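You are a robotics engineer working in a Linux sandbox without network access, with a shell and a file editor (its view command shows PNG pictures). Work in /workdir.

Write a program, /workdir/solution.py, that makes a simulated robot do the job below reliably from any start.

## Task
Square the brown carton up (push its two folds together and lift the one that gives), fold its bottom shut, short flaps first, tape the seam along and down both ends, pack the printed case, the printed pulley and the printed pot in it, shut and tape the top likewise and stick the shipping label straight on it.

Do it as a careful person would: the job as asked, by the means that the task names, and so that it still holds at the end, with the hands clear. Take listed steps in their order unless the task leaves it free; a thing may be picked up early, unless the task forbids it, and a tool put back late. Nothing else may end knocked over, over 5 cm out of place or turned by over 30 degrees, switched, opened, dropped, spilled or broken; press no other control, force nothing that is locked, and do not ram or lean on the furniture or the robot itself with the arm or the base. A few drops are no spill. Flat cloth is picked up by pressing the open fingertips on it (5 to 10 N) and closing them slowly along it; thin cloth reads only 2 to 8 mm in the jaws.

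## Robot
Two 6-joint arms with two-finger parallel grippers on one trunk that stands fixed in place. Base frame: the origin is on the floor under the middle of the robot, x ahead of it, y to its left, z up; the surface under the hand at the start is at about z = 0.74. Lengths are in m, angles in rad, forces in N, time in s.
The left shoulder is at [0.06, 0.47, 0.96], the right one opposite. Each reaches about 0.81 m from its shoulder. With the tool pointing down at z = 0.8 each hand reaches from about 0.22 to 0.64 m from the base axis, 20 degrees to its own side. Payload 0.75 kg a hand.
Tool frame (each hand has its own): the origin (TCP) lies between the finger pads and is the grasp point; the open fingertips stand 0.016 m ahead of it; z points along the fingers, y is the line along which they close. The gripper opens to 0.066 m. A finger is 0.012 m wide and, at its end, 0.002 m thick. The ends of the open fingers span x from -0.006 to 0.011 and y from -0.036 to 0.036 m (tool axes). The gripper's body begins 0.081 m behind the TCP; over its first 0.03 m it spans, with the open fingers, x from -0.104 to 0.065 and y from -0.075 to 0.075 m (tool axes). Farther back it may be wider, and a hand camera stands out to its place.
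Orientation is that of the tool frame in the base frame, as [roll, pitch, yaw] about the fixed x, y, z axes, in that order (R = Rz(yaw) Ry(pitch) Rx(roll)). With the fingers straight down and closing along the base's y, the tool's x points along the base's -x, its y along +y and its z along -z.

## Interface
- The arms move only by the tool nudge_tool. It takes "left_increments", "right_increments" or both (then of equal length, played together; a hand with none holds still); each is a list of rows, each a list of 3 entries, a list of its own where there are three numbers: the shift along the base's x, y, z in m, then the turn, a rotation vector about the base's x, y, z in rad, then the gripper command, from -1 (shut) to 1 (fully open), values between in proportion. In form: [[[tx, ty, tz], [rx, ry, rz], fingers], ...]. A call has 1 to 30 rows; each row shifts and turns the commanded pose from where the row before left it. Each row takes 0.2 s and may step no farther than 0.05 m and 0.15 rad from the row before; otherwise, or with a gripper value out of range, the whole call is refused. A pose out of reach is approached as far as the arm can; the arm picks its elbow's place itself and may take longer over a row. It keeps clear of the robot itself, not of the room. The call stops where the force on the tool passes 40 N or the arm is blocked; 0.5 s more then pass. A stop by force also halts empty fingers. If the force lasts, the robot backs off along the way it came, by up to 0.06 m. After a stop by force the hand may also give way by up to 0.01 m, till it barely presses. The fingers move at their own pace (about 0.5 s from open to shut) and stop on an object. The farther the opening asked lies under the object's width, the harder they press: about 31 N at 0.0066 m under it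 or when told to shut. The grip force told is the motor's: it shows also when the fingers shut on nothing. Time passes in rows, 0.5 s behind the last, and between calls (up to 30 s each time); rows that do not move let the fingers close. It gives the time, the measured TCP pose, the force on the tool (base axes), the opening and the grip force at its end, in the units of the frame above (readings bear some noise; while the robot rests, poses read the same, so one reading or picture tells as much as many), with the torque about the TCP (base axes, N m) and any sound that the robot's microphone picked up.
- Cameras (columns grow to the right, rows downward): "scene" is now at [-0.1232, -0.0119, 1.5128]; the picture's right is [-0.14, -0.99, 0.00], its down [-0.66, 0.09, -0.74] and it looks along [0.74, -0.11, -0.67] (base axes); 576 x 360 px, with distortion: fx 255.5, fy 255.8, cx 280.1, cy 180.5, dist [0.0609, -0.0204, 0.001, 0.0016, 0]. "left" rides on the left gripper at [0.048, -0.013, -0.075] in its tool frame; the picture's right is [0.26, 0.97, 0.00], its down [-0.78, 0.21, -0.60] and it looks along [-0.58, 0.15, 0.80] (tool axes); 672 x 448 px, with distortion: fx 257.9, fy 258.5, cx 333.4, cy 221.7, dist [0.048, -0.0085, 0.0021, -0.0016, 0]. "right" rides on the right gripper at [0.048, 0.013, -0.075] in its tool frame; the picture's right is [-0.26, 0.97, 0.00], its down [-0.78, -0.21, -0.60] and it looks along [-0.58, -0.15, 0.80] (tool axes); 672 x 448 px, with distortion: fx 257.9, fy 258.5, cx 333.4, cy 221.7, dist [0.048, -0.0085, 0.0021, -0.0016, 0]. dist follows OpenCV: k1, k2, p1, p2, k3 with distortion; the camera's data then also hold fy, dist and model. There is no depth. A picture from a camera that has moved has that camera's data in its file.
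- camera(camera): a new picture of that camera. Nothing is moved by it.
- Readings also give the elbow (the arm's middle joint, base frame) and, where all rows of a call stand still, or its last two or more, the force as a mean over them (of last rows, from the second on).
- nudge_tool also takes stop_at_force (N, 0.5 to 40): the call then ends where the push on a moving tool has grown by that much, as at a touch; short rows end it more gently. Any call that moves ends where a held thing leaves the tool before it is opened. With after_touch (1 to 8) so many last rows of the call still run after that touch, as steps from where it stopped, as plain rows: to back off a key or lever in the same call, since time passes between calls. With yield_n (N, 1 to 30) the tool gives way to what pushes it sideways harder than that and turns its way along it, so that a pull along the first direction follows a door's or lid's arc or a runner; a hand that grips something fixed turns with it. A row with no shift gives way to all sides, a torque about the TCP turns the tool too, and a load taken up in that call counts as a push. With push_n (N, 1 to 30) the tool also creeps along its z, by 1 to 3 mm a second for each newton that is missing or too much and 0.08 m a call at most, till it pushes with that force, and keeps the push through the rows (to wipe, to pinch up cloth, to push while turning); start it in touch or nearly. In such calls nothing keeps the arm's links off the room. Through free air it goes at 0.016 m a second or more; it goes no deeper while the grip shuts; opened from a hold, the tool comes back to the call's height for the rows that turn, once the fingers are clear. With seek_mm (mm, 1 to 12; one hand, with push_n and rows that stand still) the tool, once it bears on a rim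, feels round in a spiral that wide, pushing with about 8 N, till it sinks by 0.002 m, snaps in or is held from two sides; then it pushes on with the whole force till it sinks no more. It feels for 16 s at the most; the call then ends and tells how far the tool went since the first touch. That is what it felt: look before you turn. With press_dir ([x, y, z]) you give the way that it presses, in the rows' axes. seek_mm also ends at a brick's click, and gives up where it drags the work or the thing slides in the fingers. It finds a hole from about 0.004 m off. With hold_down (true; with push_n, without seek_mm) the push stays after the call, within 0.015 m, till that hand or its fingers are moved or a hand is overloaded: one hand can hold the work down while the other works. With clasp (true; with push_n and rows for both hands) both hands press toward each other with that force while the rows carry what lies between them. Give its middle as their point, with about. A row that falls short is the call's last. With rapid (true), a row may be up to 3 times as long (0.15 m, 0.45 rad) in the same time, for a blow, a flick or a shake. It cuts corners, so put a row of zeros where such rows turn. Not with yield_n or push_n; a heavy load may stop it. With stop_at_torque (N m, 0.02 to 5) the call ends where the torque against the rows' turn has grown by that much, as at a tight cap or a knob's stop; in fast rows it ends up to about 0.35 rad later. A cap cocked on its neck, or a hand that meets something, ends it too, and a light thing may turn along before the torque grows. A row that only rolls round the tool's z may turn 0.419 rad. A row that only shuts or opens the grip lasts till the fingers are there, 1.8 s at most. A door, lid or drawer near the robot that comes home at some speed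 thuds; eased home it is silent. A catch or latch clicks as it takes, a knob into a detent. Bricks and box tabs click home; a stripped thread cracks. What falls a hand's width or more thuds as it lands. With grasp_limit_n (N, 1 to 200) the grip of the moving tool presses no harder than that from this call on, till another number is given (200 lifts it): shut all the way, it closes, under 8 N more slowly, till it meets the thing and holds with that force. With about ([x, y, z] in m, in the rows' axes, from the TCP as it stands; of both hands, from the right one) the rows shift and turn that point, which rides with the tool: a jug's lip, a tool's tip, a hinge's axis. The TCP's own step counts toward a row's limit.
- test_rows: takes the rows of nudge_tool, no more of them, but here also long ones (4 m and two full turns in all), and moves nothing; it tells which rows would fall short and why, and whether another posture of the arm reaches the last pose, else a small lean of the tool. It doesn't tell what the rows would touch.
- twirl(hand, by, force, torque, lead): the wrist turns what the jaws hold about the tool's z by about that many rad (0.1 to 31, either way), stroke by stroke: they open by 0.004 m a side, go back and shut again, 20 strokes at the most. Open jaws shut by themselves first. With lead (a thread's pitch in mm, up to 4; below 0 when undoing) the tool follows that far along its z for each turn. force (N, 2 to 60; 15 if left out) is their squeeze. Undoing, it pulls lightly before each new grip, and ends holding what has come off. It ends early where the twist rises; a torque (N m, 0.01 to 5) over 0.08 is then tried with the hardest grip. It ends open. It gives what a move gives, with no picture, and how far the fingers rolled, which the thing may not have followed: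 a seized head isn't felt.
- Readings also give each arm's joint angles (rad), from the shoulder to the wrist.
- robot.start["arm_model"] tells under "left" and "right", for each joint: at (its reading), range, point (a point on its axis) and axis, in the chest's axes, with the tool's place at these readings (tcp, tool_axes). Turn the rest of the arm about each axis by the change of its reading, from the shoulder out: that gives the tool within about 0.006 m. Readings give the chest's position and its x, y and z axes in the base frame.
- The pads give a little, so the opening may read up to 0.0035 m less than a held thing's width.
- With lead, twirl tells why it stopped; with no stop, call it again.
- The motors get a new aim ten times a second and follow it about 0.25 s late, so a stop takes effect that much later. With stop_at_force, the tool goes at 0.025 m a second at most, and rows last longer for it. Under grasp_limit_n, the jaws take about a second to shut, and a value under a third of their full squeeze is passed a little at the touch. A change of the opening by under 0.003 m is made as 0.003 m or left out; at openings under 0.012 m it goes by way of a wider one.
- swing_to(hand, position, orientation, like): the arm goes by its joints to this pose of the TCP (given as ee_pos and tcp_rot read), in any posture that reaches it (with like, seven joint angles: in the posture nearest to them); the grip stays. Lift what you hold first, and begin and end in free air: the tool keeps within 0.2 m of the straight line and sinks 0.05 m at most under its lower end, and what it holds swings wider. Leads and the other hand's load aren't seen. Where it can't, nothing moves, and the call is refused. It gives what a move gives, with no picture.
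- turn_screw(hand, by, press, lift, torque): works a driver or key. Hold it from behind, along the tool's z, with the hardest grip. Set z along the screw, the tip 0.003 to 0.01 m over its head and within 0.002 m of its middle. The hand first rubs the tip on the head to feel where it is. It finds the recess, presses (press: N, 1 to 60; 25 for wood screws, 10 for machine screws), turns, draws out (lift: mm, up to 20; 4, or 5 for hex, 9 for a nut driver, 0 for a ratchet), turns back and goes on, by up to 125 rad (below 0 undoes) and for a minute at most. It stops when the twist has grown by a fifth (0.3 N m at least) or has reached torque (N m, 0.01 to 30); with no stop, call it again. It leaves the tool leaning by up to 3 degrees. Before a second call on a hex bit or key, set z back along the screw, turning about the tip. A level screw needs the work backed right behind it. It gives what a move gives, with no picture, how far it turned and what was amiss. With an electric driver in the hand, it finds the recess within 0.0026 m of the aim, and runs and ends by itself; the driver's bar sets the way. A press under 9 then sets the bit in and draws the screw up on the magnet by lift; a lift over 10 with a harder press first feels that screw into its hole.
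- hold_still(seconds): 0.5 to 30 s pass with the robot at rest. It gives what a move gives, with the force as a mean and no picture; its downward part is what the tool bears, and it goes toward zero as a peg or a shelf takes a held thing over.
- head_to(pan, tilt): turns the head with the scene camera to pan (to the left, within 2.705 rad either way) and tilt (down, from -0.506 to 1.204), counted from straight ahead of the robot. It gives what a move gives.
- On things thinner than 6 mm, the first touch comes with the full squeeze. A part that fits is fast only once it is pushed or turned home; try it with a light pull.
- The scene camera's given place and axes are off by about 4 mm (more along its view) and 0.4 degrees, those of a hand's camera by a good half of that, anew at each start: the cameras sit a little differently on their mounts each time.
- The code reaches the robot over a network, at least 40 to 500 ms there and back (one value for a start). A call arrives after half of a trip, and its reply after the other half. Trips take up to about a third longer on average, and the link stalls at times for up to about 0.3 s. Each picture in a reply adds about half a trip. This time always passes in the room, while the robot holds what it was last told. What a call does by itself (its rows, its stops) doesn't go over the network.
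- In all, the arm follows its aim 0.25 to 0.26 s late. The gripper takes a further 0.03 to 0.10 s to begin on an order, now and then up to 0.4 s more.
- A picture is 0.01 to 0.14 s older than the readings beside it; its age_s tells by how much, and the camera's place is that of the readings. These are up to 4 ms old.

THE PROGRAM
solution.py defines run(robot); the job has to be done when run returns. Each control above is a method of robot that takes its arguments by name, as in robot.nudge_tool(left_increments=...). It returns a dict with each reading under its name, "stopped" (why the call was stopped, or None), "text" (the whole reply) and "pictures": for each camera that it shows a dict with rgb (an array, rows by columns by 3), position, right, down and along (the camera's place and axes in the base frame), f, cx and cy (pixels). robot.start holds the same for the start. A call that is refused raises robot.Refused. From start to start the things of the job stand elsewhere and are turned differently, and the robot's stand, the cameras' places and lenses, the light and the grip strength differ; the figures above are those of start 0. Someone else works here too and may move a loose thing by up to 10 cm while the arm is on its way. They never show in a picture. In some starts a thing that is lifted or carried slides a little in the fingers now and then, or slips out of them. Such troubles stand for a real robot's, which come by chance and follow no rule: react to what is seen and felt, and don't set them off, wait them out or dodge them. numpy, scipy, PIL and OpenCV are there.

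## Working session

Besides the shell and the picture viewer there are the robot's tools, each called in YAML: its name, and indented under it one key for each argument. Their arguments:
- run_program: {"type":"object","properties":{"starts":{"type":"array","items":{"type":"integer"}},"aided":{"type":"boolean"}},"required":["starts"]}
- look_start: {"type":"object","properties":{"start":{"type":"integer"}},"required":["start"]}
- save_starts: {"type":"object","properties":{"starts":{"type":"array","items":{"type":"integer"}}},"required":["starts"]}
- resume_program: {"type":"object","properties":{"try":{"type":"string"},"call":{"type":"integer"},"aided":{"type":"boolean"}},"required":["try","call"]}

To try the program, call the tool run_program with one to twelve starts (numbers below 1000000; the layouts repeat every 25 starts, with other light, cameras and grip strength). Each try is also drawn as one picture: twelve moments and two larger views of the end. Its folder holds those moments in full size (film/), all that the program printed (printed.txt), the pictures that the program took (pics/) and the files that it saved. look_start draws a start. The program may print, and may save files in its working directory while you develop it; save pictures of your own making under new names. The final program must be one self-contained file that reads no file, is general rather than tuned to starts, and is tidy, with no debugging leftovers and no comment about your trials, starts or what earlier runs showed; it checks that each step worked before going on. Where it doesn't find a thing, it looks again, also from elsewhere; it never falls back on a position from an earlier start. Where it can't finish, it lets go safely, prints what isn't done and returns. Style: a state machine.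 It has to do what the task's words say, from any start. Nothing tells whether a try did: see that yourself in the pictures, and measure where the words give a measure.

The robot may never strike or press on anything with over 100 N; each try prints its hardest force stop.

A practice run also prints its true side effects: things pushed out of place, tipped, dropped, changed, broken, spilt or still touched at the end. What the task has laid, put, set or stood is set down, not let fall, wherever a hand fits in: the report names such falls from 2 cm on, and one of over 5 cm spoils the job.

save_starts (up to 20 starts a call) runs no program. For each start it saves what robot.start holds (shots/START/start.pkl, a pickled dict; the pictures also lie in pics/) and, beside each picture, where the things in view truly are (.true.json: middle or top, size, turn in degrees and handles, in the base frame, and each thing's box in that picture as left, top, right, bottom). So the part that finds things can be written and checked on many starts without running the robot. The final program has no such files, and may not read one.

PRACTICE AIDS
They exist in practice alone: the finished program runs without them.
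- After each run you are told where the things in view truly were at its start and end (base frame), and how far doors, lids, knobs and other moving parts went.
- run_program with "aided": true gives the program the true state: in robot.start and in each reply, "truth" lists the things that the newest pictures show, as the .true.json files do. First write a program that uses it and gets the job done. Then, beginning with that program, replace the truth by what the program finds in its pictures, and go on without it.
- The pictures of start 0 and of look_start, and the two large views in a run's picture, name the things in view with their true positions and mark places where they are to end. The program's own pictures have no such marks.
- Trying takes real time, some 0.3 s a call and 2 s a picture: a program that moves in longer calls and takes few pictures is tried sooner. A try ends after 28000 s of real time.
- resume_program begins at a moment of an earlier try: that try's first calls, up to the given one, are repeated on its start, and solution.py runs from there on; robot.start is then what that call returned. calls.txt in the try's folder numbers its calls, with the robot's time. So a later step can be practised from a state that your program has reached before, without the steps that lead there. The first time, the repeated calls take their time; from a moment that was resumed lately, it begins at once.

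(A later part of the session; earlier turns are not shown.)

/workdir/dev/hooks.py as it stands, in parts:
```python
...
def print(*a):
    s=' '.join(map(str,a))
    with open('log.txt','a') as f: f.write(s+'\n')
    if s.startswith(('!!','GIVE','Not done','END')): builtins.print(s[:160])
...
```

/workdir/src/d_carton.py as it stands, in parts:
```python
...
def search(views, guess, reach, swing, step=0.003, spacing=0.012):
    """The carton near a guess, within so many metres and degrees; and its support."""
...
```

```bash
cd /workdir; cat src/d_carton.py src/f_room.py; cat dev/hooks.py; cat dev/lg.sh dev/seq.sh dev/gunhold.py
```

```text
# ---------------------------------------------------------------- the carton

class Carton:
    """Where the carton is and how it is folded.

    Its axes: u along its length, v from bottom to top, w from the front wall to the back wall.
    `shear` is the angle between the walls; `flaps` holds how far the short and the long flaps
    are folded in, at the bottom and at the top.
    """
    LENGTH, WIDTH, BOARD = 0.22, 0.15, 0.0035       # inside, and the board's thickness
    SHORT_HINGE, LONG_HINGE, FLAP = 0.0465, 0.0505, 0.0755

    def __init__(self, place, yaw, up, shear=90, flaps=((0, 0), (0, 0))):
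        """up: 0 lying on its front wall, -1 bottom up, 1 top up."""
        self.yaw, self.up, self.shear, self.flaps = yaw, up, shear, flaps
        self.u = heading(yaw)
        self.n = np.cross(Z, self.u)
        self.v = up * Z if up else self.n
        self.w = np.cross(self.u, self.v)
        self.R = np.column_stack([self.u, self.v, self.w])
        self.rise = self.u * np.cos(rad(shear)) + self.w * np.sin(rad(shear))       # along the short walls
        if not up:
            height = self.WIDTH / 2 * np.sin(rad(shear)) + self.BOARD
        else:
            height = self.LONG_HINGE + (self.BOARD if flaps[up < 0][1] > 45 else self.FLAP)
        self.centre = vec(place[0], place[1], TABLE + height)
        self.foot = vec(place[0], place[1], TABLE)
        self.lid = self.centre + (self.LONG_HINGE + self.BOARD) * Z
        self.top = self.lid[2] + self.FLAP * np.cos(rad(min(flaps[up > 0])))
        self.track = np.column_stack([-self.u, self.n, Z])      # the tape's axes: ahead, across and up

    def but(self, **changes):
        return Carton(**{**dict(place=self.centre, yaw=self.yaw, up=self.up, shear=self.shear,
                                flaps=self.flaps), **changes})

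    def folded(self, short, long):
        """The same carton with the flaps of its upper end folded so far."""
        flaps = list(self.flaps)
        flaps[self.up > 0] = short, long
        return self.but(flaps=tuple(flaps))

    def panels(self):
        """Outer faces of walls and flaps, each as a corner, two sides and whether it is a flap."""
        corner = self.centre - self.LENGTH / 2 * self.u - self.WIDTH / 2 * self.rise
        panels = []
        for k, side in enumerate((self.LENGTH * self.u, self.WIDTH * self.rise,
                                  -self.LENGTH * self.u, -self.WIDTH * self.rise)):
            along = unit(side)
            out = np.cross(self.v, along)
            hinge = (self.LONG_HINGE, self.SHORT_HINGE)[k % 2]
            panels.append((corner + self.BOARD * out - hinge * self.v, side, 2 * hinge * self.v, False))
            for end, angles in zip((-self.v, self.v), self.flaps):
                a = rad(angles[1 - k % 2])
                face = out * np.cos(a) + end * np.sin(a)
                panels.append((corner + hinge * end + self.BOARD * face + 0.003 * along, side - 0.006 * along,
                               self.FLAP * (end * np.cos(a) - out * np.sin(a)), True))
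            corner = corner + side
        return panels

    def edges(self, spacing=0.012):
        """Points on the edges that show in pictures, and the edges' directions."""
        points, directions = [], []
        for corner, a, b, flap in self.panels():
            lines = [(corner, b), (corner + a, b)]
            if flap:
                lines.append((corner + b, a))
                if abs(unit(b) @ self.v) < 0.8:
                    lines.append((corner, a))
            for start, side in lines:
                count = int(norm(side) / spacing)
                points.append(start + np.outer((np.arange(count) + 0.5) / count, side))
                directions.append(np.tile(unit(side), (count, 1)))
        return np.vstack(points), np.vstack(directions)

    def outline(self):
        """Points round the carton where it meets the table."""
        half = (self.LENGTH / 2 + self.WIDTH / 2 * abs(np.cos(rad(self.shear))) + self.BOARD,
                self.WIDTH / 2 + self.BOARD if self.up else self.LONG_HINGE + self.FLAP)
        line, ends = np.linspace(-1, 1, 9), np.repeat([-1, 1], 9)
        ring = np.vstack([np.column_stack([np.tile(line, 2), ends]), np.column_stack([ends, np.tile(line, 2)])])
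        return self.foot + ring * half @ np.array([self.u, self.n])

    def hides(self, points, eye):
        hidden = np.zeros(len(points), bool)
        sight = eye - points
        for corner, a, b, _ in self.panels():
            normal = unit(np.cross(a, b))
            f = (corner - points) @ normal / (sight @ normal + 1e-9)
            hit = points + f[:, None] * sight - corner
            hidden |= ((f * norm(sight, axis=1) > 0.002) & (f < 1)
                       & (np.abs(hit @ unit(a) - norm(a) / 2) < norm(a) / 2 + 0.002)
                       & (np.abs(hit @ unit(b) - norm(b) / 2) < norm(b) / 2 - 0.001))
        return hidden


def support(views, carton, shifts=np.zeros((1, 3)), spacing=0.012):
    """How strongly the pictures show the carton's edges, for each shift of the carton."""
    points, directions = carton.edges(spacing)
    total, count = 0.0, 0.0
    for view in views:
        seen = ~carton.hides(points, view.p) & ((points - view.p) @ view.R[:, 2] > 0.05)
        if not seen.any():
            continue
        along = view.project(points[seen] + 0.001 * directions[seen]) - view.project(points[seen])
        along /= norm(along, axis=1, keepdims=True) + 1e-9
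        slope = view.sample(points[seen] + shifts[:, None], view.slope)
        across = np.abs(slope[..., 0] * along[:, 1] - slope[..., 1] * along[:, 0])
        askew = np.abs(slope[..., 0] * along[:, 0] + slope[..., 1] * along[:, 1])
        clear = np.maximum(across - askew, 0)
        total += (clear / (clear + 0.08) + 0.2 * (1 - slope[..., 2])).sum(1)
        count += seen.sum()
    return total / max(count, 1)


def search(views, guess, reach, swing, step=0.003, spacing=0.012):
    """The carton near a guess, within so many metres and degrees; and its support."""
    shifts = grid(np.zeros(3), X, Y, np.broadcast_to(2 * np.array(reach) + 1e-6, 2), step).reshape(-1, 3)
    best = (-1, guess)
    for angle in np.arange(-rad(swing), rad(swing) + 1e-6, step / 0.13):
        carton = guess.but(yaw=guess.yaw + angle)
        scores = support(views, carton, shifts, spacing)
        if scores.max() > best[0]:
            best = scores.max(), carton.but(place=carton.centre + shifts[scores.argmax()])
    return best[::-1]


def strongest(found):
    return max(found, key=lambda pair: pair[1])


def locate(views, guess, reach=0.03, swing=10, shears=(0,)):
    """As search, but finely; and the shear may differ from the guess by one of these angles."""
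    if reach > 0.05:
        guess, reach, swing = search(views, guess, reach, swing, 0.006, 0.02)[0], 0.015, 6
    rough = strongest(search(views, guess.but(shear=guess.shear + s), reach, swing) for s in shears)[0]
    return strongest(search(views, rough.but(shear=rough.shear + s), 0.003, 1.5, 0.001)
                     for s in ((-3, -1.5, 0, 1.5, 3) if len(shears) > 1 else (0,)))


def find_flat_carton(view):
    """The flat carton: a plain brown oblong on the grained table. Its slots tell which way round it lies."""
    step = 0.005
    points = grid(vec(0.48, 0, TABLE + 0.01), X, Y, (0.8, 1.1), step)
    shade = np.log(view.sample(points).astype(np.float32) + 8)
    grain = np.abs(cv2.Laplacian(shade[..., 2], cv2.CV_32F))
    brown = (shade[..., 0] - shade[..., 2] > 0.3) & (shade[..., 0] > np.log(80))
    tint = shade[..., 0] - 2 * shade[..., 2]
    likely = brown * (np.clip(1 - grain / 0.06, 0, 1) + np.clip((tint - np.median(tint[brown])) / 0.2, -1, 1))
    cells, best = grid(np.zeros(3), X, Y, (0.505, 0.505), step) + step / 2, (-np.inf,)
    for yaw in np.arange(0, np.pi, rad(3)):
        outside = (np.abs(cells @ about_z(yaw)) - (0.185, 0.126, 1)).max(2)
        scores = cv2.filter2D(likely, -1, 1.0 * (outside < 0) - 0.7 * (np.abs(outside - 0.015) < 0.015),
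                              borderType=cv2.BORDER_CONSTANT)
        if scores.max() > best[0]:
            best = scores.max(), points.reshape(-1, 3)[scores.argmax()], yaw
    return strongest(locate([view], Carton(best[1], yaw, 0, 2), 0.03, 8) for yaw in (best[2], best[2] - np.pi))


# ---------------------------------------------------------------- room to move

def corners(xs, ys, zs):
    return np.array(list(itertools.product(xs, ys, zs)), float)


# Points on the open gripper, in the tool's axes: fingers, rail, camera, motor and wrist.
GRIPPER = np.vstack([corners([0.004], [-0.034, 0.034], [0.016]),
                     corners([-0.009, 0.02], [-0.045, 0.045], [-0.022]),
                     corners([-0.022, 0.022], [-0.075, 0, 0.075], [-0.081, -0.125]),
                     corners([0.065], [-0.025, 0.025], [-0.067, -0.09]),
                     corners([-0.104], [-0.024, 0.024], [-0.105, -0.14]),
                     corners([-0.035, 0.035], [-0.035, 0.035], [-0.17, -0.23])])


class Room:
    """The things to keep clear of, as upright boxes."""

    def __init__(self):
        self.boxes = {}
        self.front = 0.0            # x of the table's front edge
        self.put("trunk", vec(-0.025, 0, 0), 0, (0.4, 1.2), 0.833)

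    def put(self, name, middle, yaw, size, top):
        self.boxes[name] = vec(*middle[:2], 0), about_z(yaw), vec(size[0] / 2, size[1] / 2, top)

    def beside(self, carton):
        """This room with the standing carton in it."""
        room = Room()
        room.boxes = dict(self.boxes)
        room.put("carton", carton.centre, carton.yaw, (0.227, 0.157), carton.top)
        return room

    def covers(self, name, point):
        middle, R, half = self.boxes[name]
        return (np.abs((point - middle) @ R) < half)[:2].all()

    def clearance(self, points, shifts=np.zeros(3), but=()):
        """Least distance of the points from the boxes (up to 5 cm), for each shift of the points."""
        least = np.full(shifts.shape[:-1], 0.05)
        for name, (middle, R, half) in self.boxes.items():
            low = points[points[:, 2] < half[2] + 0.05]
            if name not in but and len(low):
                out = np.abs((low - middle) @ R + (shifts @ R)[..., None, :]) - half
                least = np.minimum(least, np.maximum(np.maximum(out[..., 0], out[..., 1]), out[..., 2]).min(-1))
        return least


def gripper_points(poses):
    return np.vstack([p + GRIPPER @ R.T for p, R in poses])

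# ======== development hooks (not part of the final program)
import pickle, os, time
from PIL import Image
np.set_printoptions(precision=3, suppress=True, linewidth=200)
class Spy:
    def __init__(s, robot, n=0):
        s.r=robot; s.start=robot.start; s.n=n; s.Refused=robot.Refused; s.T={}; s.seen=set(); s.last=robot.start; s.note(robot.start)
    def note(s,r):
        for t in r.get('truth',[]) or []: s.T[t['name'].replace('brown carton ','')]=t
        if r.get('truth') is not None: s.seen={t['name'].replace('brown carton ','') for t in r['truth']}
        if 'left_ee_pos' in r: s.last=r
    def __getattr__(s,name):
        f=getattr(s.r,name)
        def call(**k):
            try: r=f(**k)
            except s.Refused as e: print('  REFUSED',name,e); raise
            s.n+=1; s.note(r)
            for l in r['text'].split('\n'):
                if name!='camera' and l and not l.startswith(('heard: rip','left_','right_','time_s','chest','head pan','left joints','right joints','stopped in','stops so far')): print(f'  #{s.n}>>',l[:200])
            if name=='camera':
                c=k['camera']; p=r['pictures'][c]; f_=f'{s.n:03d}_{c[0]}'
                Image.fromarray(p['rgb']).save(f_+'.png')
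                pickle.dump(dict(pic=p,truth=r.get('truth'),T=s.T,r={k:v for k,v in s.last.items() if k not in('pictures','truth','text','arm_model')}),open(f_+'.pkl','wb'))
            return r
        return call
def true_carton(T,seen=None):
    """centre, R, shear"""
    S={k:v for k,v in T.items() if seen is None or k in seen}
    th=S['left wall']['now'] if 'left wall' in S else 180-S['back wall']['now'] if 'back wall' in S else S['right wall']['now'] if 'right wall' in S else 90
    e=vec(np.cos(rad(th)),0,np.sin(rad(th))); P=[];Q=[];D=[];E=[]; f=-0.075*e
    M={'front':(f,0.0505,-X),'back':(f+0.15*e,0.0505,X),'left':(f+0.075*e-0.11*X,0.0465,e),'right':(f+0.075*e+0.11*X,0.0465,-e)}
    for s_,(p,hv,ax) in M.items():
        for n,sg in (('bottom',-1),('top',1)):
            t=S.get(f'{s_} {n} flap')
            if t: P.append(p+sg*hv*Y); Q.append(t['pivot']); D.append(-sg*ax); E.append(t['axis'])
    if len(P)<2: return None
    for n in ('left wall','back wall'):
        if n in S: D.append(-Y); E.append(S[n]['axis'])
    P,Q,D,E=map(np.array,(P,Q,D,E))
    R=Rotation.align_vectors(np.vstack([Q-Q.mean(0),0.05*E]),np.vstack([P-P.mean(0),0.05*D]))[0].as_matrix()
    return Q.mean(0)-R@P.mean(0),R,th
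def mm(v): return (1e3*np.asarray(v)).round().astype(int)
START=int(os.getcwd().split('start')[-1].split('_')[0]) if 'start' in os.getcwd() else -1
def fmt(x):
    if isinstance(x,(float,np.floating)): return f'{x:.3g}'
    if isinstance(x,np.ndarray): return str(mm(x))
    if isinstance(x,dict) and 'centre' in x: return f"T{mm(x['centre'])}y{x['yaw']:.0f}t{x['tilt']}"
    if isinstance(x,Carton): return f'C{mm(x.centre)[:2]}y{deg(x.yaw):.0f}s{x.shear:.0f}'
    return str(x)
def truth_line(j):
    r=j.body.robot; t=true_carton(r.T,r.seen)
    if not t: return ''
    c,R,th=t; o=f' T:{mm(c)} y{deg(bearing(R[:,0])):.0f} s{th:.0f} u_z{R[2,0]:.2f} v_z{R[2,1]:.2f}'
    for n in ('bottom','top'):
        a=[r.T[k]['now'] if k in r.seen else None for k in [f'{s} {n} flap' for s in('left','right','front','back')]]
        if any(x and abs(x)>4 for x in a): o+=' '+n[0].upper()+'/'.join('?' if x is None else f'{x:.0f}' for x in a)
    return o
def note(j,*what):
    b=j.body; print(f'#{b.robot.n}',*map(fmt,what),truth_line(j) if what[-1] is not None else '')
Job.note=note
def feel(j,tag,hs=HANDS):
    b=j.body; j.note(tag,*[f'{h[0]}:lag{mm(b.lag(h))} F{b.force(h).round().astype(int)}' for h in hs])
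_picture=Body.picture
def picture(b,camera):
    v=_picture(b,camera); f=f'{b.robot.n:03d}_{camera[0]}.pkl'; d=pickle.load(open(f,'rb')); d['pose']=v.p,v.R; d['gains']=b.gains.get(camera,1.0); pickle.dump(d,open(f,'wb')); return v
Body.picture=picture
def checkpoint(j,state):
    r=j.body.robot; j.body.robot=None; pickle.dump((state,r.n,r.T,dump(j)),open(f'ck_{r.n}.pkl','wb')); j.body.robot=r; print(f'== #{r.n} t={r.last["time_s"]:.0f} {state}')
def dump(o):
    if type(o).__name__ in ('Job','Body','Arm','Room','Carton','View','Hold'): return ('obj',type(o).__name__,dump(o.__dict__))
    if isinstance(o,dict): return {k:dump(v) for k,v in o.items() if k not in('truth','arm_model')}
    if isinstance(o,(list,tuple)): return type(o)(dump(v) for v in o)
    return o
def undump(o):
    if isinstance(o,tuple) and len(o)==3 and isinstance(o[0],str) and o[0]=='obj':
        x=object.__new__(globals()[o[1]]); x.__dict__.update(undump(o[2])); return x
    if isinstance(o,dict): return {k:undump(v) for k,v in o.items()}
    if isinstance(o,(list,tuple)): return type(o)(undump(v) for v in o)
    return o
def begin(robot,resume=None):
    spy=Spy(robot); j=Job(spy); state='survey'
    if resume:
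        state,spy.n,T,d=pickle.load(open(f'/workdir/runs/{resume[0]}/ck_{resume[1]}.pkl','rb')); spy.T={**T,**spy.T}
        old=undump(d)
        for h,a in old.body.arms.items():
            for k,v in j.body.arms[h].__dict__.items():
                if k not in a.__dict__ or (k=='load' and not isinstance(a.load,tuple)): setattr(a,k,v)
        if old.carton: old.carton=old.carton.but()
        old.body.robot=spy; j.body.__dict__.update(old.body.__dict__); old.body=j.body; j.__dict__.update(old.__dict__)
    return j,state
def steps(j,state,until=None,limit=3):
    count={}; fails=0
    while state and state!=until:
        count[state]=count.get(state,0)+1
        if count[state]>7 or fails>limit: print('GIVE UP',state); return None
        try: state=getattr(j,state)()
        except (Failed,j.body.robot.Refused) as e:
            print('!! FAILED',j.body.robot.n,state,e); fails+=1; state='recover'
        checkpoint(j,state)
    return state
_take=Body.take
def take(b,reply):
    _take(b,reply)
    with open('log.pkl','ab') as f:
        for h,a in b.arms.items():
            if a.sent is not None and not reply.get('stopped'): pickle.dump((h,a.sent,a.q-a.offset,reply[h+'_ft_force'],reply[h+'_moment'],a.way),f)
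Body.take=take

def true_gun(j):
    G=j.body.robot.T['red tape gun']; c=vec(*G['centre']); d=vec(*G['handles'][0])-c
    gy=-j.body.where('right')[1][:,1]
    R1=Rotation.align_vectors([unit(d),0.01*gy],[unit([-0.094,-0.016,0]),0.01*Y])[0].as_matrix()
    C=[turn(d,a)@R1 for a in rad(np.arange(-20,20,0.5))]
    k=np.argmin([abs(deg(np.arccos(R[2,2]))-G['tilt'])+0.03*abs(i*0.5-20) for i,R in enumerate(C)])
    return c,C[k]
def gshow(j,tag,snap=True):
    b=j.body; r=b.robot
    if snap: b.picture('scene')
    o=f'#{r.n} {tag}'; tc=true_carton(r.T,r.seen); p,R=b.where('right'); K=j.carton
    m=p+R@j.hold.roller-K.lid; g0=b.goal('right'); g=g0[0]+g0[1]@j.hold.roller-K.lid; B=np.array([-K.u,K.n,Z])
    if snap: o+=f' goal{mm(B@g)} read{mm(B@m)}'
    if tc and 'red tape gun' in r.seen:
        c,Rc,th=tc; u=unit(Rc[:,0]*LEVEL); u=u*np.sign(u@K.u); n=np.cross(Z,u); g,G=true_gun(j); x=g+G@ROLLER-c-0.054*Z; gi=G.T@R[:,2]
        o+=f" true{mm([-x@u,x@n,x[2]])} lean{deg(np.arctan2(G[:,0]@u,-G[2,0])):.0f} side{deg(np.arcsin(G[2,2])):.0f} yaw{deg(np.arcsin(G[:,2]@u)):.0f} piv{deg(np.arctan2(gi[0],-gi[2])):.0f}"+(f" C{mm(B@(c-K.centre))[:2]}y{deg(wrap(bearing(u)-K.yaw)):.0f}" if snap else '')
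    print(o,*b.heard); b.heard=[]
def cshow(j,tag):
    b=j.body; r=b.robot; b.picture('scene'); t=true_carton(r.T,r.seen); o=f'#{r.n} {tag} span{j.span():.3f}'
    if t:
        c,R,th=t; o+=f' c{mm(c)} y{deg(bearing(R[:,0])):.0f} uz{R[2,0]:.2f} wz{R[2,2]:.2f} s{th:.0f}'
        for h in HANDS:
            p,S=b.where(h); o+=f' {h[0]}:'+''.join(str(mm(R.T@(p+S@vec(0.004,y,0.016)-c))) for y in (-0.034,0.034))+f'F{(R.T@b.force(h)).round().astype(int)}'
    print(o)
def resync(j,n):
    b=j.body; b.take(b.robot.start); b.robot.n=n
    for a in b.arms.values(): a.goal=a.q; a.push=np.zeros(3); a.way=np.zeros(6); a.sent=a.pose(a.q-a.offset)
def true_roller(j):
    r=j.body.robot; c,Rc,th=true_carton(r.T,r.seen); u=unit(Rc[:,0]*LEVEL); u=u*np.sign(u@j.carton.u); n=np.cross(Z,u); g,G=true_gun(j); x=g+G@ROLLER-c-0.054*Z
    return vec(-x@u,x@n,x[2])
def centre_roller(j,gain=0.6):
    e=true_roller(j)[1]; j.hold.roller=j.hold.roller+gain*e*j.body.goal('right')[1].T@j.carton.n
import builtins, traceback
def print(*a):
    s=' '.join(map(str,a))
    with open('log.txt','a') as f: f.write(s+'\n')
    if s.startswith(('!!','GIVE','Not done','END')): builtins.print(s[:160])
def full(robot,resume=None,until=None,limit=4,prep=None):
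    j,st=begin(robot,resume)
    if prep: st=prep(j) or st
    try: print('END',steps(j,st,until,limit))
    except Exception: print('!! CRASH',traceback.format_exc()[-150:]); print(' ',traceback.format_exc())
#!/bin/bash
# lg.sh run from to : log lines whose call number is in range
awk -v a=$2 -v b=$3 '{n=$0; sub(/^[^0-9]*/,"",n); n=n+0; if ($0 ~ /^(#|==|!!|  #)/) cur=n; if (cur>=a && cur<=b) print}' /workdir/runs/$1/log.txt | sed -E 's/ u_z-?0.0[0-9] v_z-?[01].0[0-9]//; s/ None *$//' | cut -c1-${4:-150}
#!/bin/bash
# seq.sh run... : the states gone through, unusual ones only in full
for r in "$@"; do echo "$r: $(grep '^==' /workdir/runs/$r/log.txt | awk '{printf "%s:%s ", substr($2,2), $4}' | sed -E 's/[0-9]+:(take_gun|tape_first_half|tape_second_half|put_gun|seek_part|put_part|check_part|lay_label|smooth_label) //g')"; done
exec(open('/workdir/dev/off.py').read())
for run in sys.argv[1:]:
  print(run)
  for f in sorted(glob.glob(f'/workdir/runs/{run}/ck_*.pkl'),key=lambda f:int(f.split('_')[-1][:-4])):
    st,n,T,d=pickle.load(open(f,'rb')); j=undump(d)
    if j.hold and st in('tape_first_half','tape_second_half','put_gun'):
        G=T['red tape gun']; p,R=j.body.where('right'); c=vec(*G['centre']); h=vec(*G['handles'][0]); ax=unit(about_z(rad(9.66))@X)
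        a=(c-p)@R; b=(h-p)@R; g=b+(a-b)*0.35+0*a
        print(' ',n,st[:10],'handle',mm(b).round(),'centre',mm(a).round(),'w%.4f'%j.body.width('right'),'piv%.0f'%j.hold.pivot,'gf',j.body.reply['right_grasp_force'])
```

```bash
cd /workdir; dev/seq.sh 108_start2 108_start5 108_start6 108_start7; grep -n '!!' runs/108_start{2,5,6,7}/log.txt | cut -c1-200
```

```text
108_start2: 29:place_flat 29:open_up 58:stand_up 78:place_open 91:place_open 104:fold_short 119:fold_long 127:recover 134:take_stock 136:fold_long 144:recover 151:take_stock 153:fold_long 162:recover 169:take_stock 171:fold_long 180:recover 187:take_stock 189:fold_long 207:recover 
108_start5: 29:place_flat 38:place_flat 38:open_up 68:stand_up 82:recover 91:take_stock 93:place_flat 96:recover 103:take_stock 105:open_up 105:recover 112:take_stock 114:place_flat 114:recover 121:take_stock 123:place_flat 123:recover 
108_start6: 29:place_flat 40:place_flat 51:open_up 79:stand_up 96:place_open 110:fold_short 122:fold_long 155:aim_gun 218:check_tape 224:turn_over 232:recover 239:take_stock 241:turn_over 250:recover 257:take_stock 259:turn_over 267:recover 274:take_stock 276:turn_over 282:recover 289:take_stock 291:turn_over 300:recover 
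108_start7: 29:place_flat 38:place_flat 38:open_up 69:stand_up 89:place_open 89:fold_short 101:fold_long 128:recover 135:take_stock 137:fold_long 175:aim_gun 208:recover 223:check_tape 229:fold_long 267:aim_gun 330:check_tape 336:turn_over 367:place_open 368:pick_part 397:pick_part 424:pick_part 450:place_open 464:fold_short 478:fold_long 487:recover 494:take_stock 496:fold_long 505:recover 512:take_stock 514:fold_long 526:recover 
runs/108_start2/log.txt:53:!! FAILED 127 fold_long an arm was stopped: stopped in row 4 (left hand): the force on the tool passed its limit at 47 N (the readings are from after the stop); the commande
runs/108_start2/log.txt:62:!! FAILED 144 fold_long an arm was stopped: stopped in row 4 (left hand): the force on the tool passed its limit at 44 N (the readings are from after the stop); the commande
runs/108_start2/log.txt:70:!! FAILED 162 fold_long an arm was stopped: stopped in row 5 (left hand): the force on the tool passed its limit at 45 N (the readings are from after the stop); the commande
runs/108_start2/log.txt:78:!! FAILED 180 fold_long an arm was stopped: stopped in row 5 (left hand): the force on the tool passed its limit at 43 N (the readings are from after the stop); the commande
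runs/108_start2/log.txt:89:!! FAILED 207 fold_long an arm was stopped: stopped in row 6 (left hand): the force on the tool passed its limit at 44 N (the readings are from after the stop); the commande
runs/108_start5/log.txt:40:!! FAILED 82 stand_up an arm was stopped: out of reach
runs/108_start5/log.txt:47:!! FAILED 96 place_flat an arm was stopped: stopped in row 2 (left hand): the force on the tool passed its limit at 42 N (the readings are from after the stop); the commande
runs/108_start5/log.txt:54:!! FAILED 105 open_up the left arm cannot reach there
runs/108_start5/log.txt:60:!! FAILED 114 place_flat there is no place for the carton within reach
runs/108_start5/log.txt:66:!! FAILED 123 place_flat there is no place for the carton within reach
runs/108_start6/log.txt:126:!! FAILED 232 turn_over the carton has slipped from the hands
runs/108_start6/log.txt:136:!! FAILED 250 turn_over the carton has slipped from the hands
runs/108_start6/log.txt:146:!! FAILED 267 turn_over the carton has slipped from the hands
runs/108_start6/log.txt:156:!! FAILED 282 turn_over the carton has slipped from the hands
runs/108_start6/log.txt:166:!! FAILED 300 turn_over the carton has slipped from the hands
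runs/108_start7/log.txt:62:!! FAILED 128 take_gun an arm was stopped: stopped in row 1 (right hand): the held thing left the tool; the commanded pose is now the measured one
runs/108_start7/log.txt:114:!! FAILED 208 tape_second_half the right arm cannot follow its path
runs/108_start7/log.txt:257:!! FAILED 487 fold_long an arm was stopped: stopped in row 3 (left hand): the force on the tool passed its limit at 40 N (the readings are from after the stop); the command
runs/108_start7/log.txt:265:!! FAILED 505 fold_long an arm was stopped: stopped in row 5 (left hand): the force on the tool passed its limit at 44 N (the readings are from after the stop); the command
runs/108_start7/log.txt:274:!! FAILED 526 fold_long an arm was stopped: stopped in row 5 (right hand): the force on the tool passed its limit at 40 N (the readings are from after the stop); the comman
```

```bash
cd /workdir; dev/lg.sh 108_start2 70 145 190; echo; dev/lg.sh 108_start7 448 500 190
```

```text
#70 lift l:lag[  1   4 -11] F[  6 -12  -2]  T:[405 -55 880] y-25 s78
#71 lift l:lag[ 6  4 14] F[ 1 -4 13]  T:[409 -56 866] y-24 s78
#78 see C[406 -57]y-24s79 0.621  T:[407 -50 867] y-28 s90
== #78 t=136 place_open
#78 goal C[400 -80]y-24s79 1  T:[407 -50 867] y-28 s90
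#83 check [-2  1  0] 0.23 0.499  T:[409 -55 866] y-24 s78
#91 see C[404 -67]y-19s73 0.627  T:[402 -58 867] y-25 s90
== #91 t=159 place_open
#91 goal C[400 -70]y-25s73 0.985  T:[402 -58 867] y-25 s90
#96 check [-4 -1  0] 1.99 0.514  T:[404 -66 866] y-18 s73
#104 see C[396 -67]y-24s72 0.609  T:[395 -57 867] y-31 s90
== #104 t=182 fold_short
#110 check [-2  0  0] -0.211 0.41  T:[397 -66 866] y-24 s72
#111 2 l:lag[-7 -2  7] F[-10  15   0] r:lag[ 9 -6  9] F[-7 -9 -1]  T:[398 -66 867] y-25 s74 B25/20/-5/-3
#112 4 l:lag[ 1 -5 28] F[-1 -4 24] r:lag[10  2 29] F[12  3 24]  T:[401 -61 866] y-25 s75 B60/55/-22/-18 T0/-0/-3/5
#113 6 l:lag[12 -5 48] F[ 2 -5 38] r:lag[ 7 10 52] F[ 2 -1 36]  T:[403 -56 866] y-25 s75 B69/63/-33/-25 T0/-0/-7/9
#114 0.0000 0.0000 l:lag[11 -3 41] F[ 0  3 30] r:lag[ 3 15 43] F[ 4  6 34]  T:[410 -58 865] y-25 s84 B74/74/-14/-13 T-0/-0/-7/13
#119 see C[395 -65]y-29s86 0.459  T:[398 -65 866] y-30 s90 B?/65/-13/?
== #119 t=210 fold_long
#124 check [0 0 0] 0.23 0.466  T:[398 -64 866] y-29 s87 B64/65/-13/-10
#126 far l:lag[40 31 15] F[ 5 30 10] r:lag[-1 -3 -4] F[-10 -16   3]  T:[418 -81 866] y-28 s90 B64/65/6/6
!! FAILED 127 fold_long an arm was stopped: stopped in row 4 (left hand): the force on the tool passed its limit at 47 N (the readings are from after the stop); the commanded pose is now the
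== #127 t=223 recover
== #134 t=234 take_stock
#135 feeder [ 665 -225  815] 1.33
#136 see C[432 -41]y-27s84 0.267 
#136 see C[462   0]y-28s86 0.574 
== #136 t=234 fold_long
#141 check [ 0 -1  0] -0.211 0.555  T:[465   1 866] y-28 s87 B63/65/-1/0
#143 far l:lag[33 31 13] F[ 1 28  9] r:lag[-1 -8 -5] F[ -8 -16   3]  T:[479 -17 866] y-26 s90 B63/65/6/6
!! FAILED 144 fold_long an arm was stopped: stopped in row 4 (left hand): the force on the tool passed its limit at 44 N (the readings are from after the stop); the commanded pose is now the
== #144 t=252 recover

#448 pot 16.1 T[374  30 766]y66t6  T:[375  76 792] y153 s87 B90/?/90/90
#450 see C[378  70]y-29s88 0.534 
== #450 t=824 place_open
#450 goal C[440 -80]y-29s88 1 
#456 check [1 0 0] -0.211 0.451  T:[374  76 792] y153 s87 B?/90/90/90
#464 see C[436 -84]y-29s87 0.522 
== #464 t=852 fold_short
#470 check [-4  3  0] -1.09 0.355  T:[435 -77 792] y152 s87 B90/90/90/?
#470 far [-1  3  0] -1.36 0.355  T:[435 -77 792] y152 s87 B90/90/90/?
#471 2 l:lag[ -1 -10  19] F[-8 18  2] r:lag[ 8 -7 11] F[-13 -12   2]  T:[435 -77 792] y152 s87 B90/90/90/90 T19/24/-0/1
#472 4 l:lag[  6 -10  24] F[ 6 -6  8] r:lag[ 3  3 17] F[ 5  3 11]  T:[419 -66 792] y153 s87 B90/90/90/90 T58/71/-0/0
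#473 6 l:lag[ 11 -11  48] F[10 -8 30] r:lag[ 0  6 16] F[-9 -3 10]  T:[416 -64 792] y153 s87 B90/90/90/90 T130/75/-0/0
#474 0.0000 0.0064 l:lag[ -3 -15  39] F[ 0 -2 22] r:lag[ 2  4 13] F[ 3  2 12]  T:[432 -79 792] y154 s87 B90/90/90/90 T172/76/-0/0
#478 see C[419 -83]y-31s88 0.559 
== #478 t=884 fold_long
#484 check [0 0 0] -0.211 0.577  T:[422 -78 792] y151 s88 B90/90/90/90 T95/46/-0/0
#486 far l:lag[51 33 14] F[ 4 32 11] r:lag[ 2 -7 -6] F[ -9 -13   5]  T:[438 -99 792] y150 s88 B90/90/90/90 T95/46/6/1
!! FAILED 487 fold_long an arm was stopped: stopped in row 3 (left hand): the force on the tool passed its limit at 40 N (the readings are from after the stop); the commanded pose is now the
== #487 t=900 recover
== #494 t=914 take_stock
#495 feeder [ 608 -306  815] 1.59
#496 see C[ 440 -104]y-32s89 0.529 
== #496 t=914 fold_long
```

```bash
cd /workdir; cat > dev/fs.py <<'E'
import sys,re
for run in sys.argv[1:]:
    L=open(f'/workdir/runs/{run}/log.txt').read().split('\n'); st=None; out=[]
    for l in L:
        if l.startswith('=='):
            if out: print(run,' | '.join(out)); out=[]
            st=l.split()[-1]; continue
        if st=='fold_short' and 'T:' in l and ' far ' not in l:
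            m=re.search(r'T:\[ *(-?\d+) +(-?\d+) +(-?\d+)\] y(-?\d+) s(\d+)(.*)',l); x,y,z,yaw,s=map(int,m.groups()[:5])
            import math
            u=(math.cos(math.radians(yaw)),math.sin(math.radians(yaw))); 
            if u[0]<0: u=(-u[0],-u[1])
            if not out: x0,y0=x,y
            f=re.findall(r'[BT]([-\d?]+)/([-\d?]+)/',m.group(6)); f=f[-1 if z<830 else 0] if f else ('','')
            if z<830: f=f[::-1]
            w=re.search(r' (0\.\d{4}) (0\.\d{4})',l)
            lz=re.findall(r'lag\[ *-?\d+ +-?\d+ +(-?\d+)\]',l)
            out.append(f"{(x-x0)*u[0]+(y-y0)*u[1]:.0f} s{s} {f[0]}/{f[1]}"+(f' w{float(w[1])*1e3:.0f},{float(w[2])*1e3:.0f}' if w else '')+(' z'+','.join(lz) if lz and not w else ''))
E
python3 dev/fs.py $(ls runs | grep -E '^10[578]_')
```

```text
105_start0 0 s82 / | 0 s81 24/20 z7,8 | 2 s83 64/62 z22,22 | 2 s88 123/124 z7,6 | 0 s88 172/172 w8,8
107_start0 0 s80 / | 1 s80 24/21 z10,4 | 2 s84 65/66 z22,19 | 3 s87 120/123 z9,7 | 2 s89 172/172 w8,8
107_start0 0 s87 91/92 | 0 s87 24/23 z3,10 | 0 s87 82/75 z5,10 | 0 s87 122/120 z5,5 | -0 s87 172/172 w8,8
107_start1 0 s76 / | -0 s78 27/24 z7,6 | -2 s86 74/71 z16,20 | -3 s87 118/131 z7,4 | 2 s92 172/172 w8,9
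107_start2 0 s82 / | 1 s82 26/22 z7,10 | 4 s86 69/66 z19,24 | 4 s87 122/122 z8,11 | 0 s89 172/172 w8,8
107_start3 0 s78 / | 0 s78 27/25 z8,9 | 2 s87 81/84 z9,10 | 1 s87 120/126 z7,5 | 1 s90 172/172 w7,8
107_start3 0 s87 90/91 | 1 s87 27/24 z4,11 | 1 s87 81/82 z7,10 | 1 s87 120/120 z7,10 | 3 s87 172/172 w7,7
107_start4 0 s79 / | -1 s79 25/26 z10,8 | 2 s86 64/76 z23,17 | 2 s87 112/127 z12,5 | 0 s89 172/172 w6,9
107_start5 0 s80 / | 1 s80 26/21 z9,10 | 3 s85 69/68 z21,20 | 2 s88 121/123 z8,10 | 4 s88 172/172 w8,8
107_start5 0 s88 90/90 | -0 s88 28/20 z3,13 | 0 s88 83/75 z6,14 | 0 s88 126/116 z5,11 | -0 s88 172/172 w8,8
108_start1 0 s78 / | -1 s80 27/25 z7,6 | 0 s86 73/73 z16,20 | -0 s87 118/130 z8,5 | 2 s90 172/172 w8,9
108_start2 0 s72 / | 1 s74 25/20 z7,9 | 2 s75 60/55 z28,29 | 1 s75 69/63 z48,52 | 8 s84 74/74 w0,0 | 0 s90 ?/65
108_start4 0 s76 / | 2 s78 27/23 z6,10 | 3 s87 78/80 z12,15 | 4 s87 119/124 z8,8 | 3 s90 172/172 w7,8 | 3 s90 ?/91
108_start4 0 s87 90/90 | 0 s87 31/25 z2,4 | -1 s87 81/89 z7,3 | -1 s87 123/127 z4,3 | 0 s87 172/172 w8,9
108_start6 0 s75 / | 0 s76 26/23 z7,7 | 1 s84 67/68 z20,22 | -0 s87 117/125 z8,6 | 0 s91 172/172 w8,8
108_start7 0 s80 / | 0 s80 26/23 z6,7 | 2 s84 67/67 z22,22 | 2 s88 126/124 z4,8 | 1 s88 172/172 w8,8
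108_start7 0 s87 90/90 | 0 s87 24/19 z19,11 | -19 s87 71/58 z24,17 | -23 s87 75/130 z48,16 | -2 s87 76/172 w0,6
```

```bash
cd /workdir; dev/lg.sh 108_start5 66 96 220; echo; dev/lg.sh 108_start6 222 252 230; dev/lg.sh 108_start7 336 367 200
```

```text
#66 off r:lag[-1  2 -3] F[ 0 -1 -7]  T:[371 -60 818] y-106 s81
#68 see C[367 -56]y-105s78 0.564 
== #68 t=132 stand_up
#68 goal C[370 -40]y-25s78 
#74 check [-1  0  0] -0.211 0.489  T:[371 -60 818] y-106 s81
#76 0.0043 l:lag[ 0 -3  5] F[-2  2  5]  T:[371 -61 817] y-106 s80 B0/0/0/-5
#77 lift l:lag[ 0  0 -5] F[-1  0 -8]  T:[370 -57 867] y-105 s80 u_z-0.00 v_z-0.29
#78 lift l:lag[ 0  1 -4] F[-3  9  0]  T:[374 -47 912] y-84 s80 u_z-0.02 v_z-0.56
#79 lift l:lag[ 2  1 -3] F[-6 12 -3]  T:[374 -38 910] y-57 s80 u_z-0.02 v_z-0.85
#80 lift l:lag[ 0  1 -7] F[  6 -12  -2]  T:[372 -33 881] y-24 s80
#81 lift l:lag[ 2 -1 16] F[-2  0 14]  T:[373 -35 866] y-24 s79
  #82>> left hand out of reach, approached as far as the arm can: row 1 (row 1: the arm can't take that pose from this posture; short by 0.0 m and 0.052 rad)
!! FAILED 82 stand_up an arm was stopped: out of reach
== #82 t=162 recover
== #91 t=179 take_stock
#92 feeder [800 303 815] 0.696
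#93 see C[394 -88]y-105s-4 0.343 
== #93 t=179 place_flat
#93 goal C[350  20]y-101s-4 0.1 0.656 
!! FAILED 96 place_flat an arm was stopped: stopped in row 2 (left hand): the force on the tool passed its limit at 42 N (the readings are from after the stop); the commanded pose is now the measured one
== #96 t=192 recover

#223 see C[380 -72]y-23s89 0.472 
#224 feeder [ 611 -228  815] 1.68
#224 tape [11 14 29 25 25 26 25 25 25 26 25 24 25 24 30 28] 
== #224 t=393 turn_over
#224 goal C[380 -72]y-23s89 
#224 goal C[370  60]y-25s91 
#229 check [1 0 0] 0.67 0.46  T:[389 -69 866] y-24 s87 B91/91/90/90
#232 -12 span0.146 c[384 -75 866] y-23 uz0.00 wz-0.00 s87 l:[26  8 71][-39  28  72]F[-2 -2  8] r:[-39   7 -75][ 22  36 -74]F[ -2  -6 -10]
!! FAILED 232 turn_over the carton has slipped from the hands
== #232 t=407 recover
== #239 t=423 take_stock
#240 feeder [ 611 -228  815] 1.69
#241 see C[375 -75]y-22s89 0.491 
== #241 t=423 turn_over
#241 goal C[375 -75]y-22s89 
#241 goal C[370  60]y-25s91 
#247 check [0 0 0] 0.23 0.483  T:[383 -71 866] y-24 s87 B91/91/90/90
#250 -12 span0.146 c[378 -78 867] y-22 uz-0.00 wz0.00 s87 l:[25  8 72][-40  28  72]F[-10  -4   9] r:[-37   8 -75][ 24  37 -74]F[ -3  -5 -10]
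!! FAILED 250 turn_over the carton has slipped from the hands
== #250 t=437 recover
#336 feeder [ 608 -306  815] 1.59
#336 tape [18 18 25 25 25 25 25 24 24 23 25 24 24 24 31 27] 
== #336 t=629 turn_over
#336 goal C[395 -50]y-28s86 
#336 goal C[370  70]y-25s94 
#342 check [0 0 0] 0.23 0.469  T:[394 -43 866] y-26 s88 B94/94/90/90
#345 -12 span0.158 c[392 -45 866] y-27 uz0.00 wz-0.00 s88 l:[ 41 -14  74][-23   9  75]F[-9 -5 12] r:[-29   9 -81][ 33  38 -81]F[  0  -9 -16]
#347 -12 span0.158 c[388 -45 921] y-28 uz-0.00 wz0.04 s88 l:[ 41 -12  74][-23  10  74]F[ 4  4 11] r:[-29  10 -82][ 32  39 -82]F[ 4 12 -4]
#349 -8 span0.162 c[385 -14 978] y-19 uz-0.01 wz0.17 s88 l:[ 40 -12  82][-24  10  73]F[ 9  4 11] r:[-29   9 -83][ 33  38 -83]F[  1   9 -17]
#351 -4 span0.163 c[397 -17 981] y-24 uz0.68 wz0.13 s88 l:[38 -9 83][-25  14  72]F[-11 -11  15] r:[-29  10 -86][ 32  39 -83]F[  7   0 -13]
#353 0 span0.166 c[407 -13 989] y-96 uz0.99 wz0.12 s88 l:[33 -8 84][-30  16  73]F[ -4 -16  14] r:[-30  11 -90][ 32  40 -82]F[  9  -3 -21]
#355 4 span0.161 c[406  -7 996] y166 uz0.74 wz0.14 s88 l:[30 -8 75][-34  15  73]F[-10  -8  10] r:[-33  14 -88][ 30  40 -83]F[  2  -1 -17]
#357 8 span0.162 c[ 400   -5 1006] y164 uz0.03 wz0.23 s87 l:[ 28 -13  74][-36  11  76]F[-13 -10  17] r:[-32  12 -88][ 30  39 -83]F[ -8   2 -13]
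#359 12 span0.164 c[381  79 899] y156 uz0.02 wz0.30 s87 l:[ 27 -12  74][-37  12  75]F[11 -5 18] r:[-33  15 -91][ 29  41 -82]F[  1  15 -28]
#361 12 span0.165 c[380  80 832] y157 uz0.02 wz0.30 s87 l:[ 27 -12  75][-37  12  76]F[11 -4 21] r:[-33  15 -92][ 30  40 -83]F[  1  18 -27]
#363 12 span0.165 c[380  80 816] y157 uz0.02 wz0.29 s87 l:[ 27 -11  75][-36  13  76]F[10 -3 19] r:[-33  14 -92][ 29  40 -83]F[  1  17 -25]
#367 see C[379  70]y-29s88 0.54 
== #367 t=683 place_open
#367 goal C[379  70]y-29s88 1 
== #367 t=683 seek_part
```

```bash
cd /workdir; dev/lg.sh 108_start7 368 450 200; tail -n 12 runs/108_start7/printed.txt | cut -c1-300; ls runs/108_start7 | grep -v -E 'png|pkl'
```

```text
== #368 t=683 pick_part
#374 case [-2 -2  0] 174 (array([ 0.997, -0.074,  0.   ]), 25) [0.617, 0.389, 0.763] 178
#379 case [0 0 0] 177 (array([ 0.995, -0.099,  0.   ]), 25) [0.617, 0.389, 0.763] 178
#381 width 0.0496
== #383 t=706 put_part
#384 see C[379  70]y-29s88 0.547  T:[375  77 792] y153 s87 B91/?/?/90
#389 check [ 2 -1  0] 0.23 0.501  T:[375  76 792] y153 s87 B91/?/90/90
#390 0.0496 [-1 -1 28]  T:[375  76 793] y153 s87 B91/90/90/90
== #392 t=724 check_part
#394 case 39.2 T[389 101 758]y-113t0  T:[375  76 792] y153 s87 B91/?/90/90
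#396 see C[380  70]y-29s88 0.521  T:[374  79 792] y154 s90
== #396 t=732 seek_part
== #397 t=732 pick_part
#403 pulley [-3  0  0] 105 (array([ 0.948, -0.32 ,  0.   ]), 25) [0.604, 0.295, 0.764] 172
#406 pulley [0 0 0] 82.3 (array([ 0.948, -0.32 ,  0.   ]), 25) [0.604, 0.295, 0.764] 172
#408 width 0.0506
== #410 t=752 put_part
#411 see C[379  70]y-29s88 0.518  T:[375  76 792] y153 s87 B91/?/?/90
#416 check [1 0 0] 0.23 0.514  T:[375  76 792] y153 s87 B?/90/90/90
#417 0.0506 [-6  3 25]  T:[375  76 793] y153 s87 B91/90/90/90
== #419 t=769 check_part
#421 pulley 20.5 T[325  62 762]y70t0  T:[375  76 792] y153 s87 B91/?/90/90
#423 see C[378  70]y-29s88 0.533 
== #423 t=778 seek_part
== #424 t=778 pick_part
#430 pot [ 2 -1  0] 92.9 (array([ 0.887, -0.462,  0.   ]), 25) [0.591, 0.201, 0.769] 172
#433 pot [1 1 0] 114 (array([ 0.887, -0.462,  0.   ]), 25) [0.591, 0.201, 0.769] 172
#435 width 0.0061
== #437 t=798 put_part
#438 see C[378  70]y-29s88 0.541  T:[375  76 792] y153 s87 B91/?/90/90
#443 check [0 1 0] 0.67 0.513  T:[374  76 792] y153 s87 B?/90/90/90
#444 0.0048 [-5  0 29]  T:[375  76 793] y153 s87 B91/90/90/90
== #446 t=815 check_part
#448 pot 16.1 T[374  30 766]y66t6  T:[375  76 792] y153 s87 B90/?/90/90
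#450 see C[378  70]y-29s88 0.534 
== #450 t=824 place_open
#450 goal C[440 -80]y-29s88 1 
!! FAILED 128 take_gun an arm was stopped: stopped in row 1 (right hand): the held thing left the tool; the commanded pose is now the measured one
!! FAILED 208 tape_second_half the right arm cannot follow its path
!! FAILED 487 fold_long an arm was stopped: stopped in row 3 (left hand): the force on the tool passed its limit at 40 N (the readings are from after the stop);
!! FAILED 505 fold_long an arm was stopped: stopped in row 5 (left hand): the force on the tool passed its limit at 44 N (the readings are from after the stop);
!! FAILED 526 fold_long an arm was stopped: stopped in row 5 (right hand): the force on the tool passed its limit at 40 N (the readings are from after the stop)
GIVE UP recover
END None
calls.txt
film
log.txt
pics
printed.txt
solution.py
```

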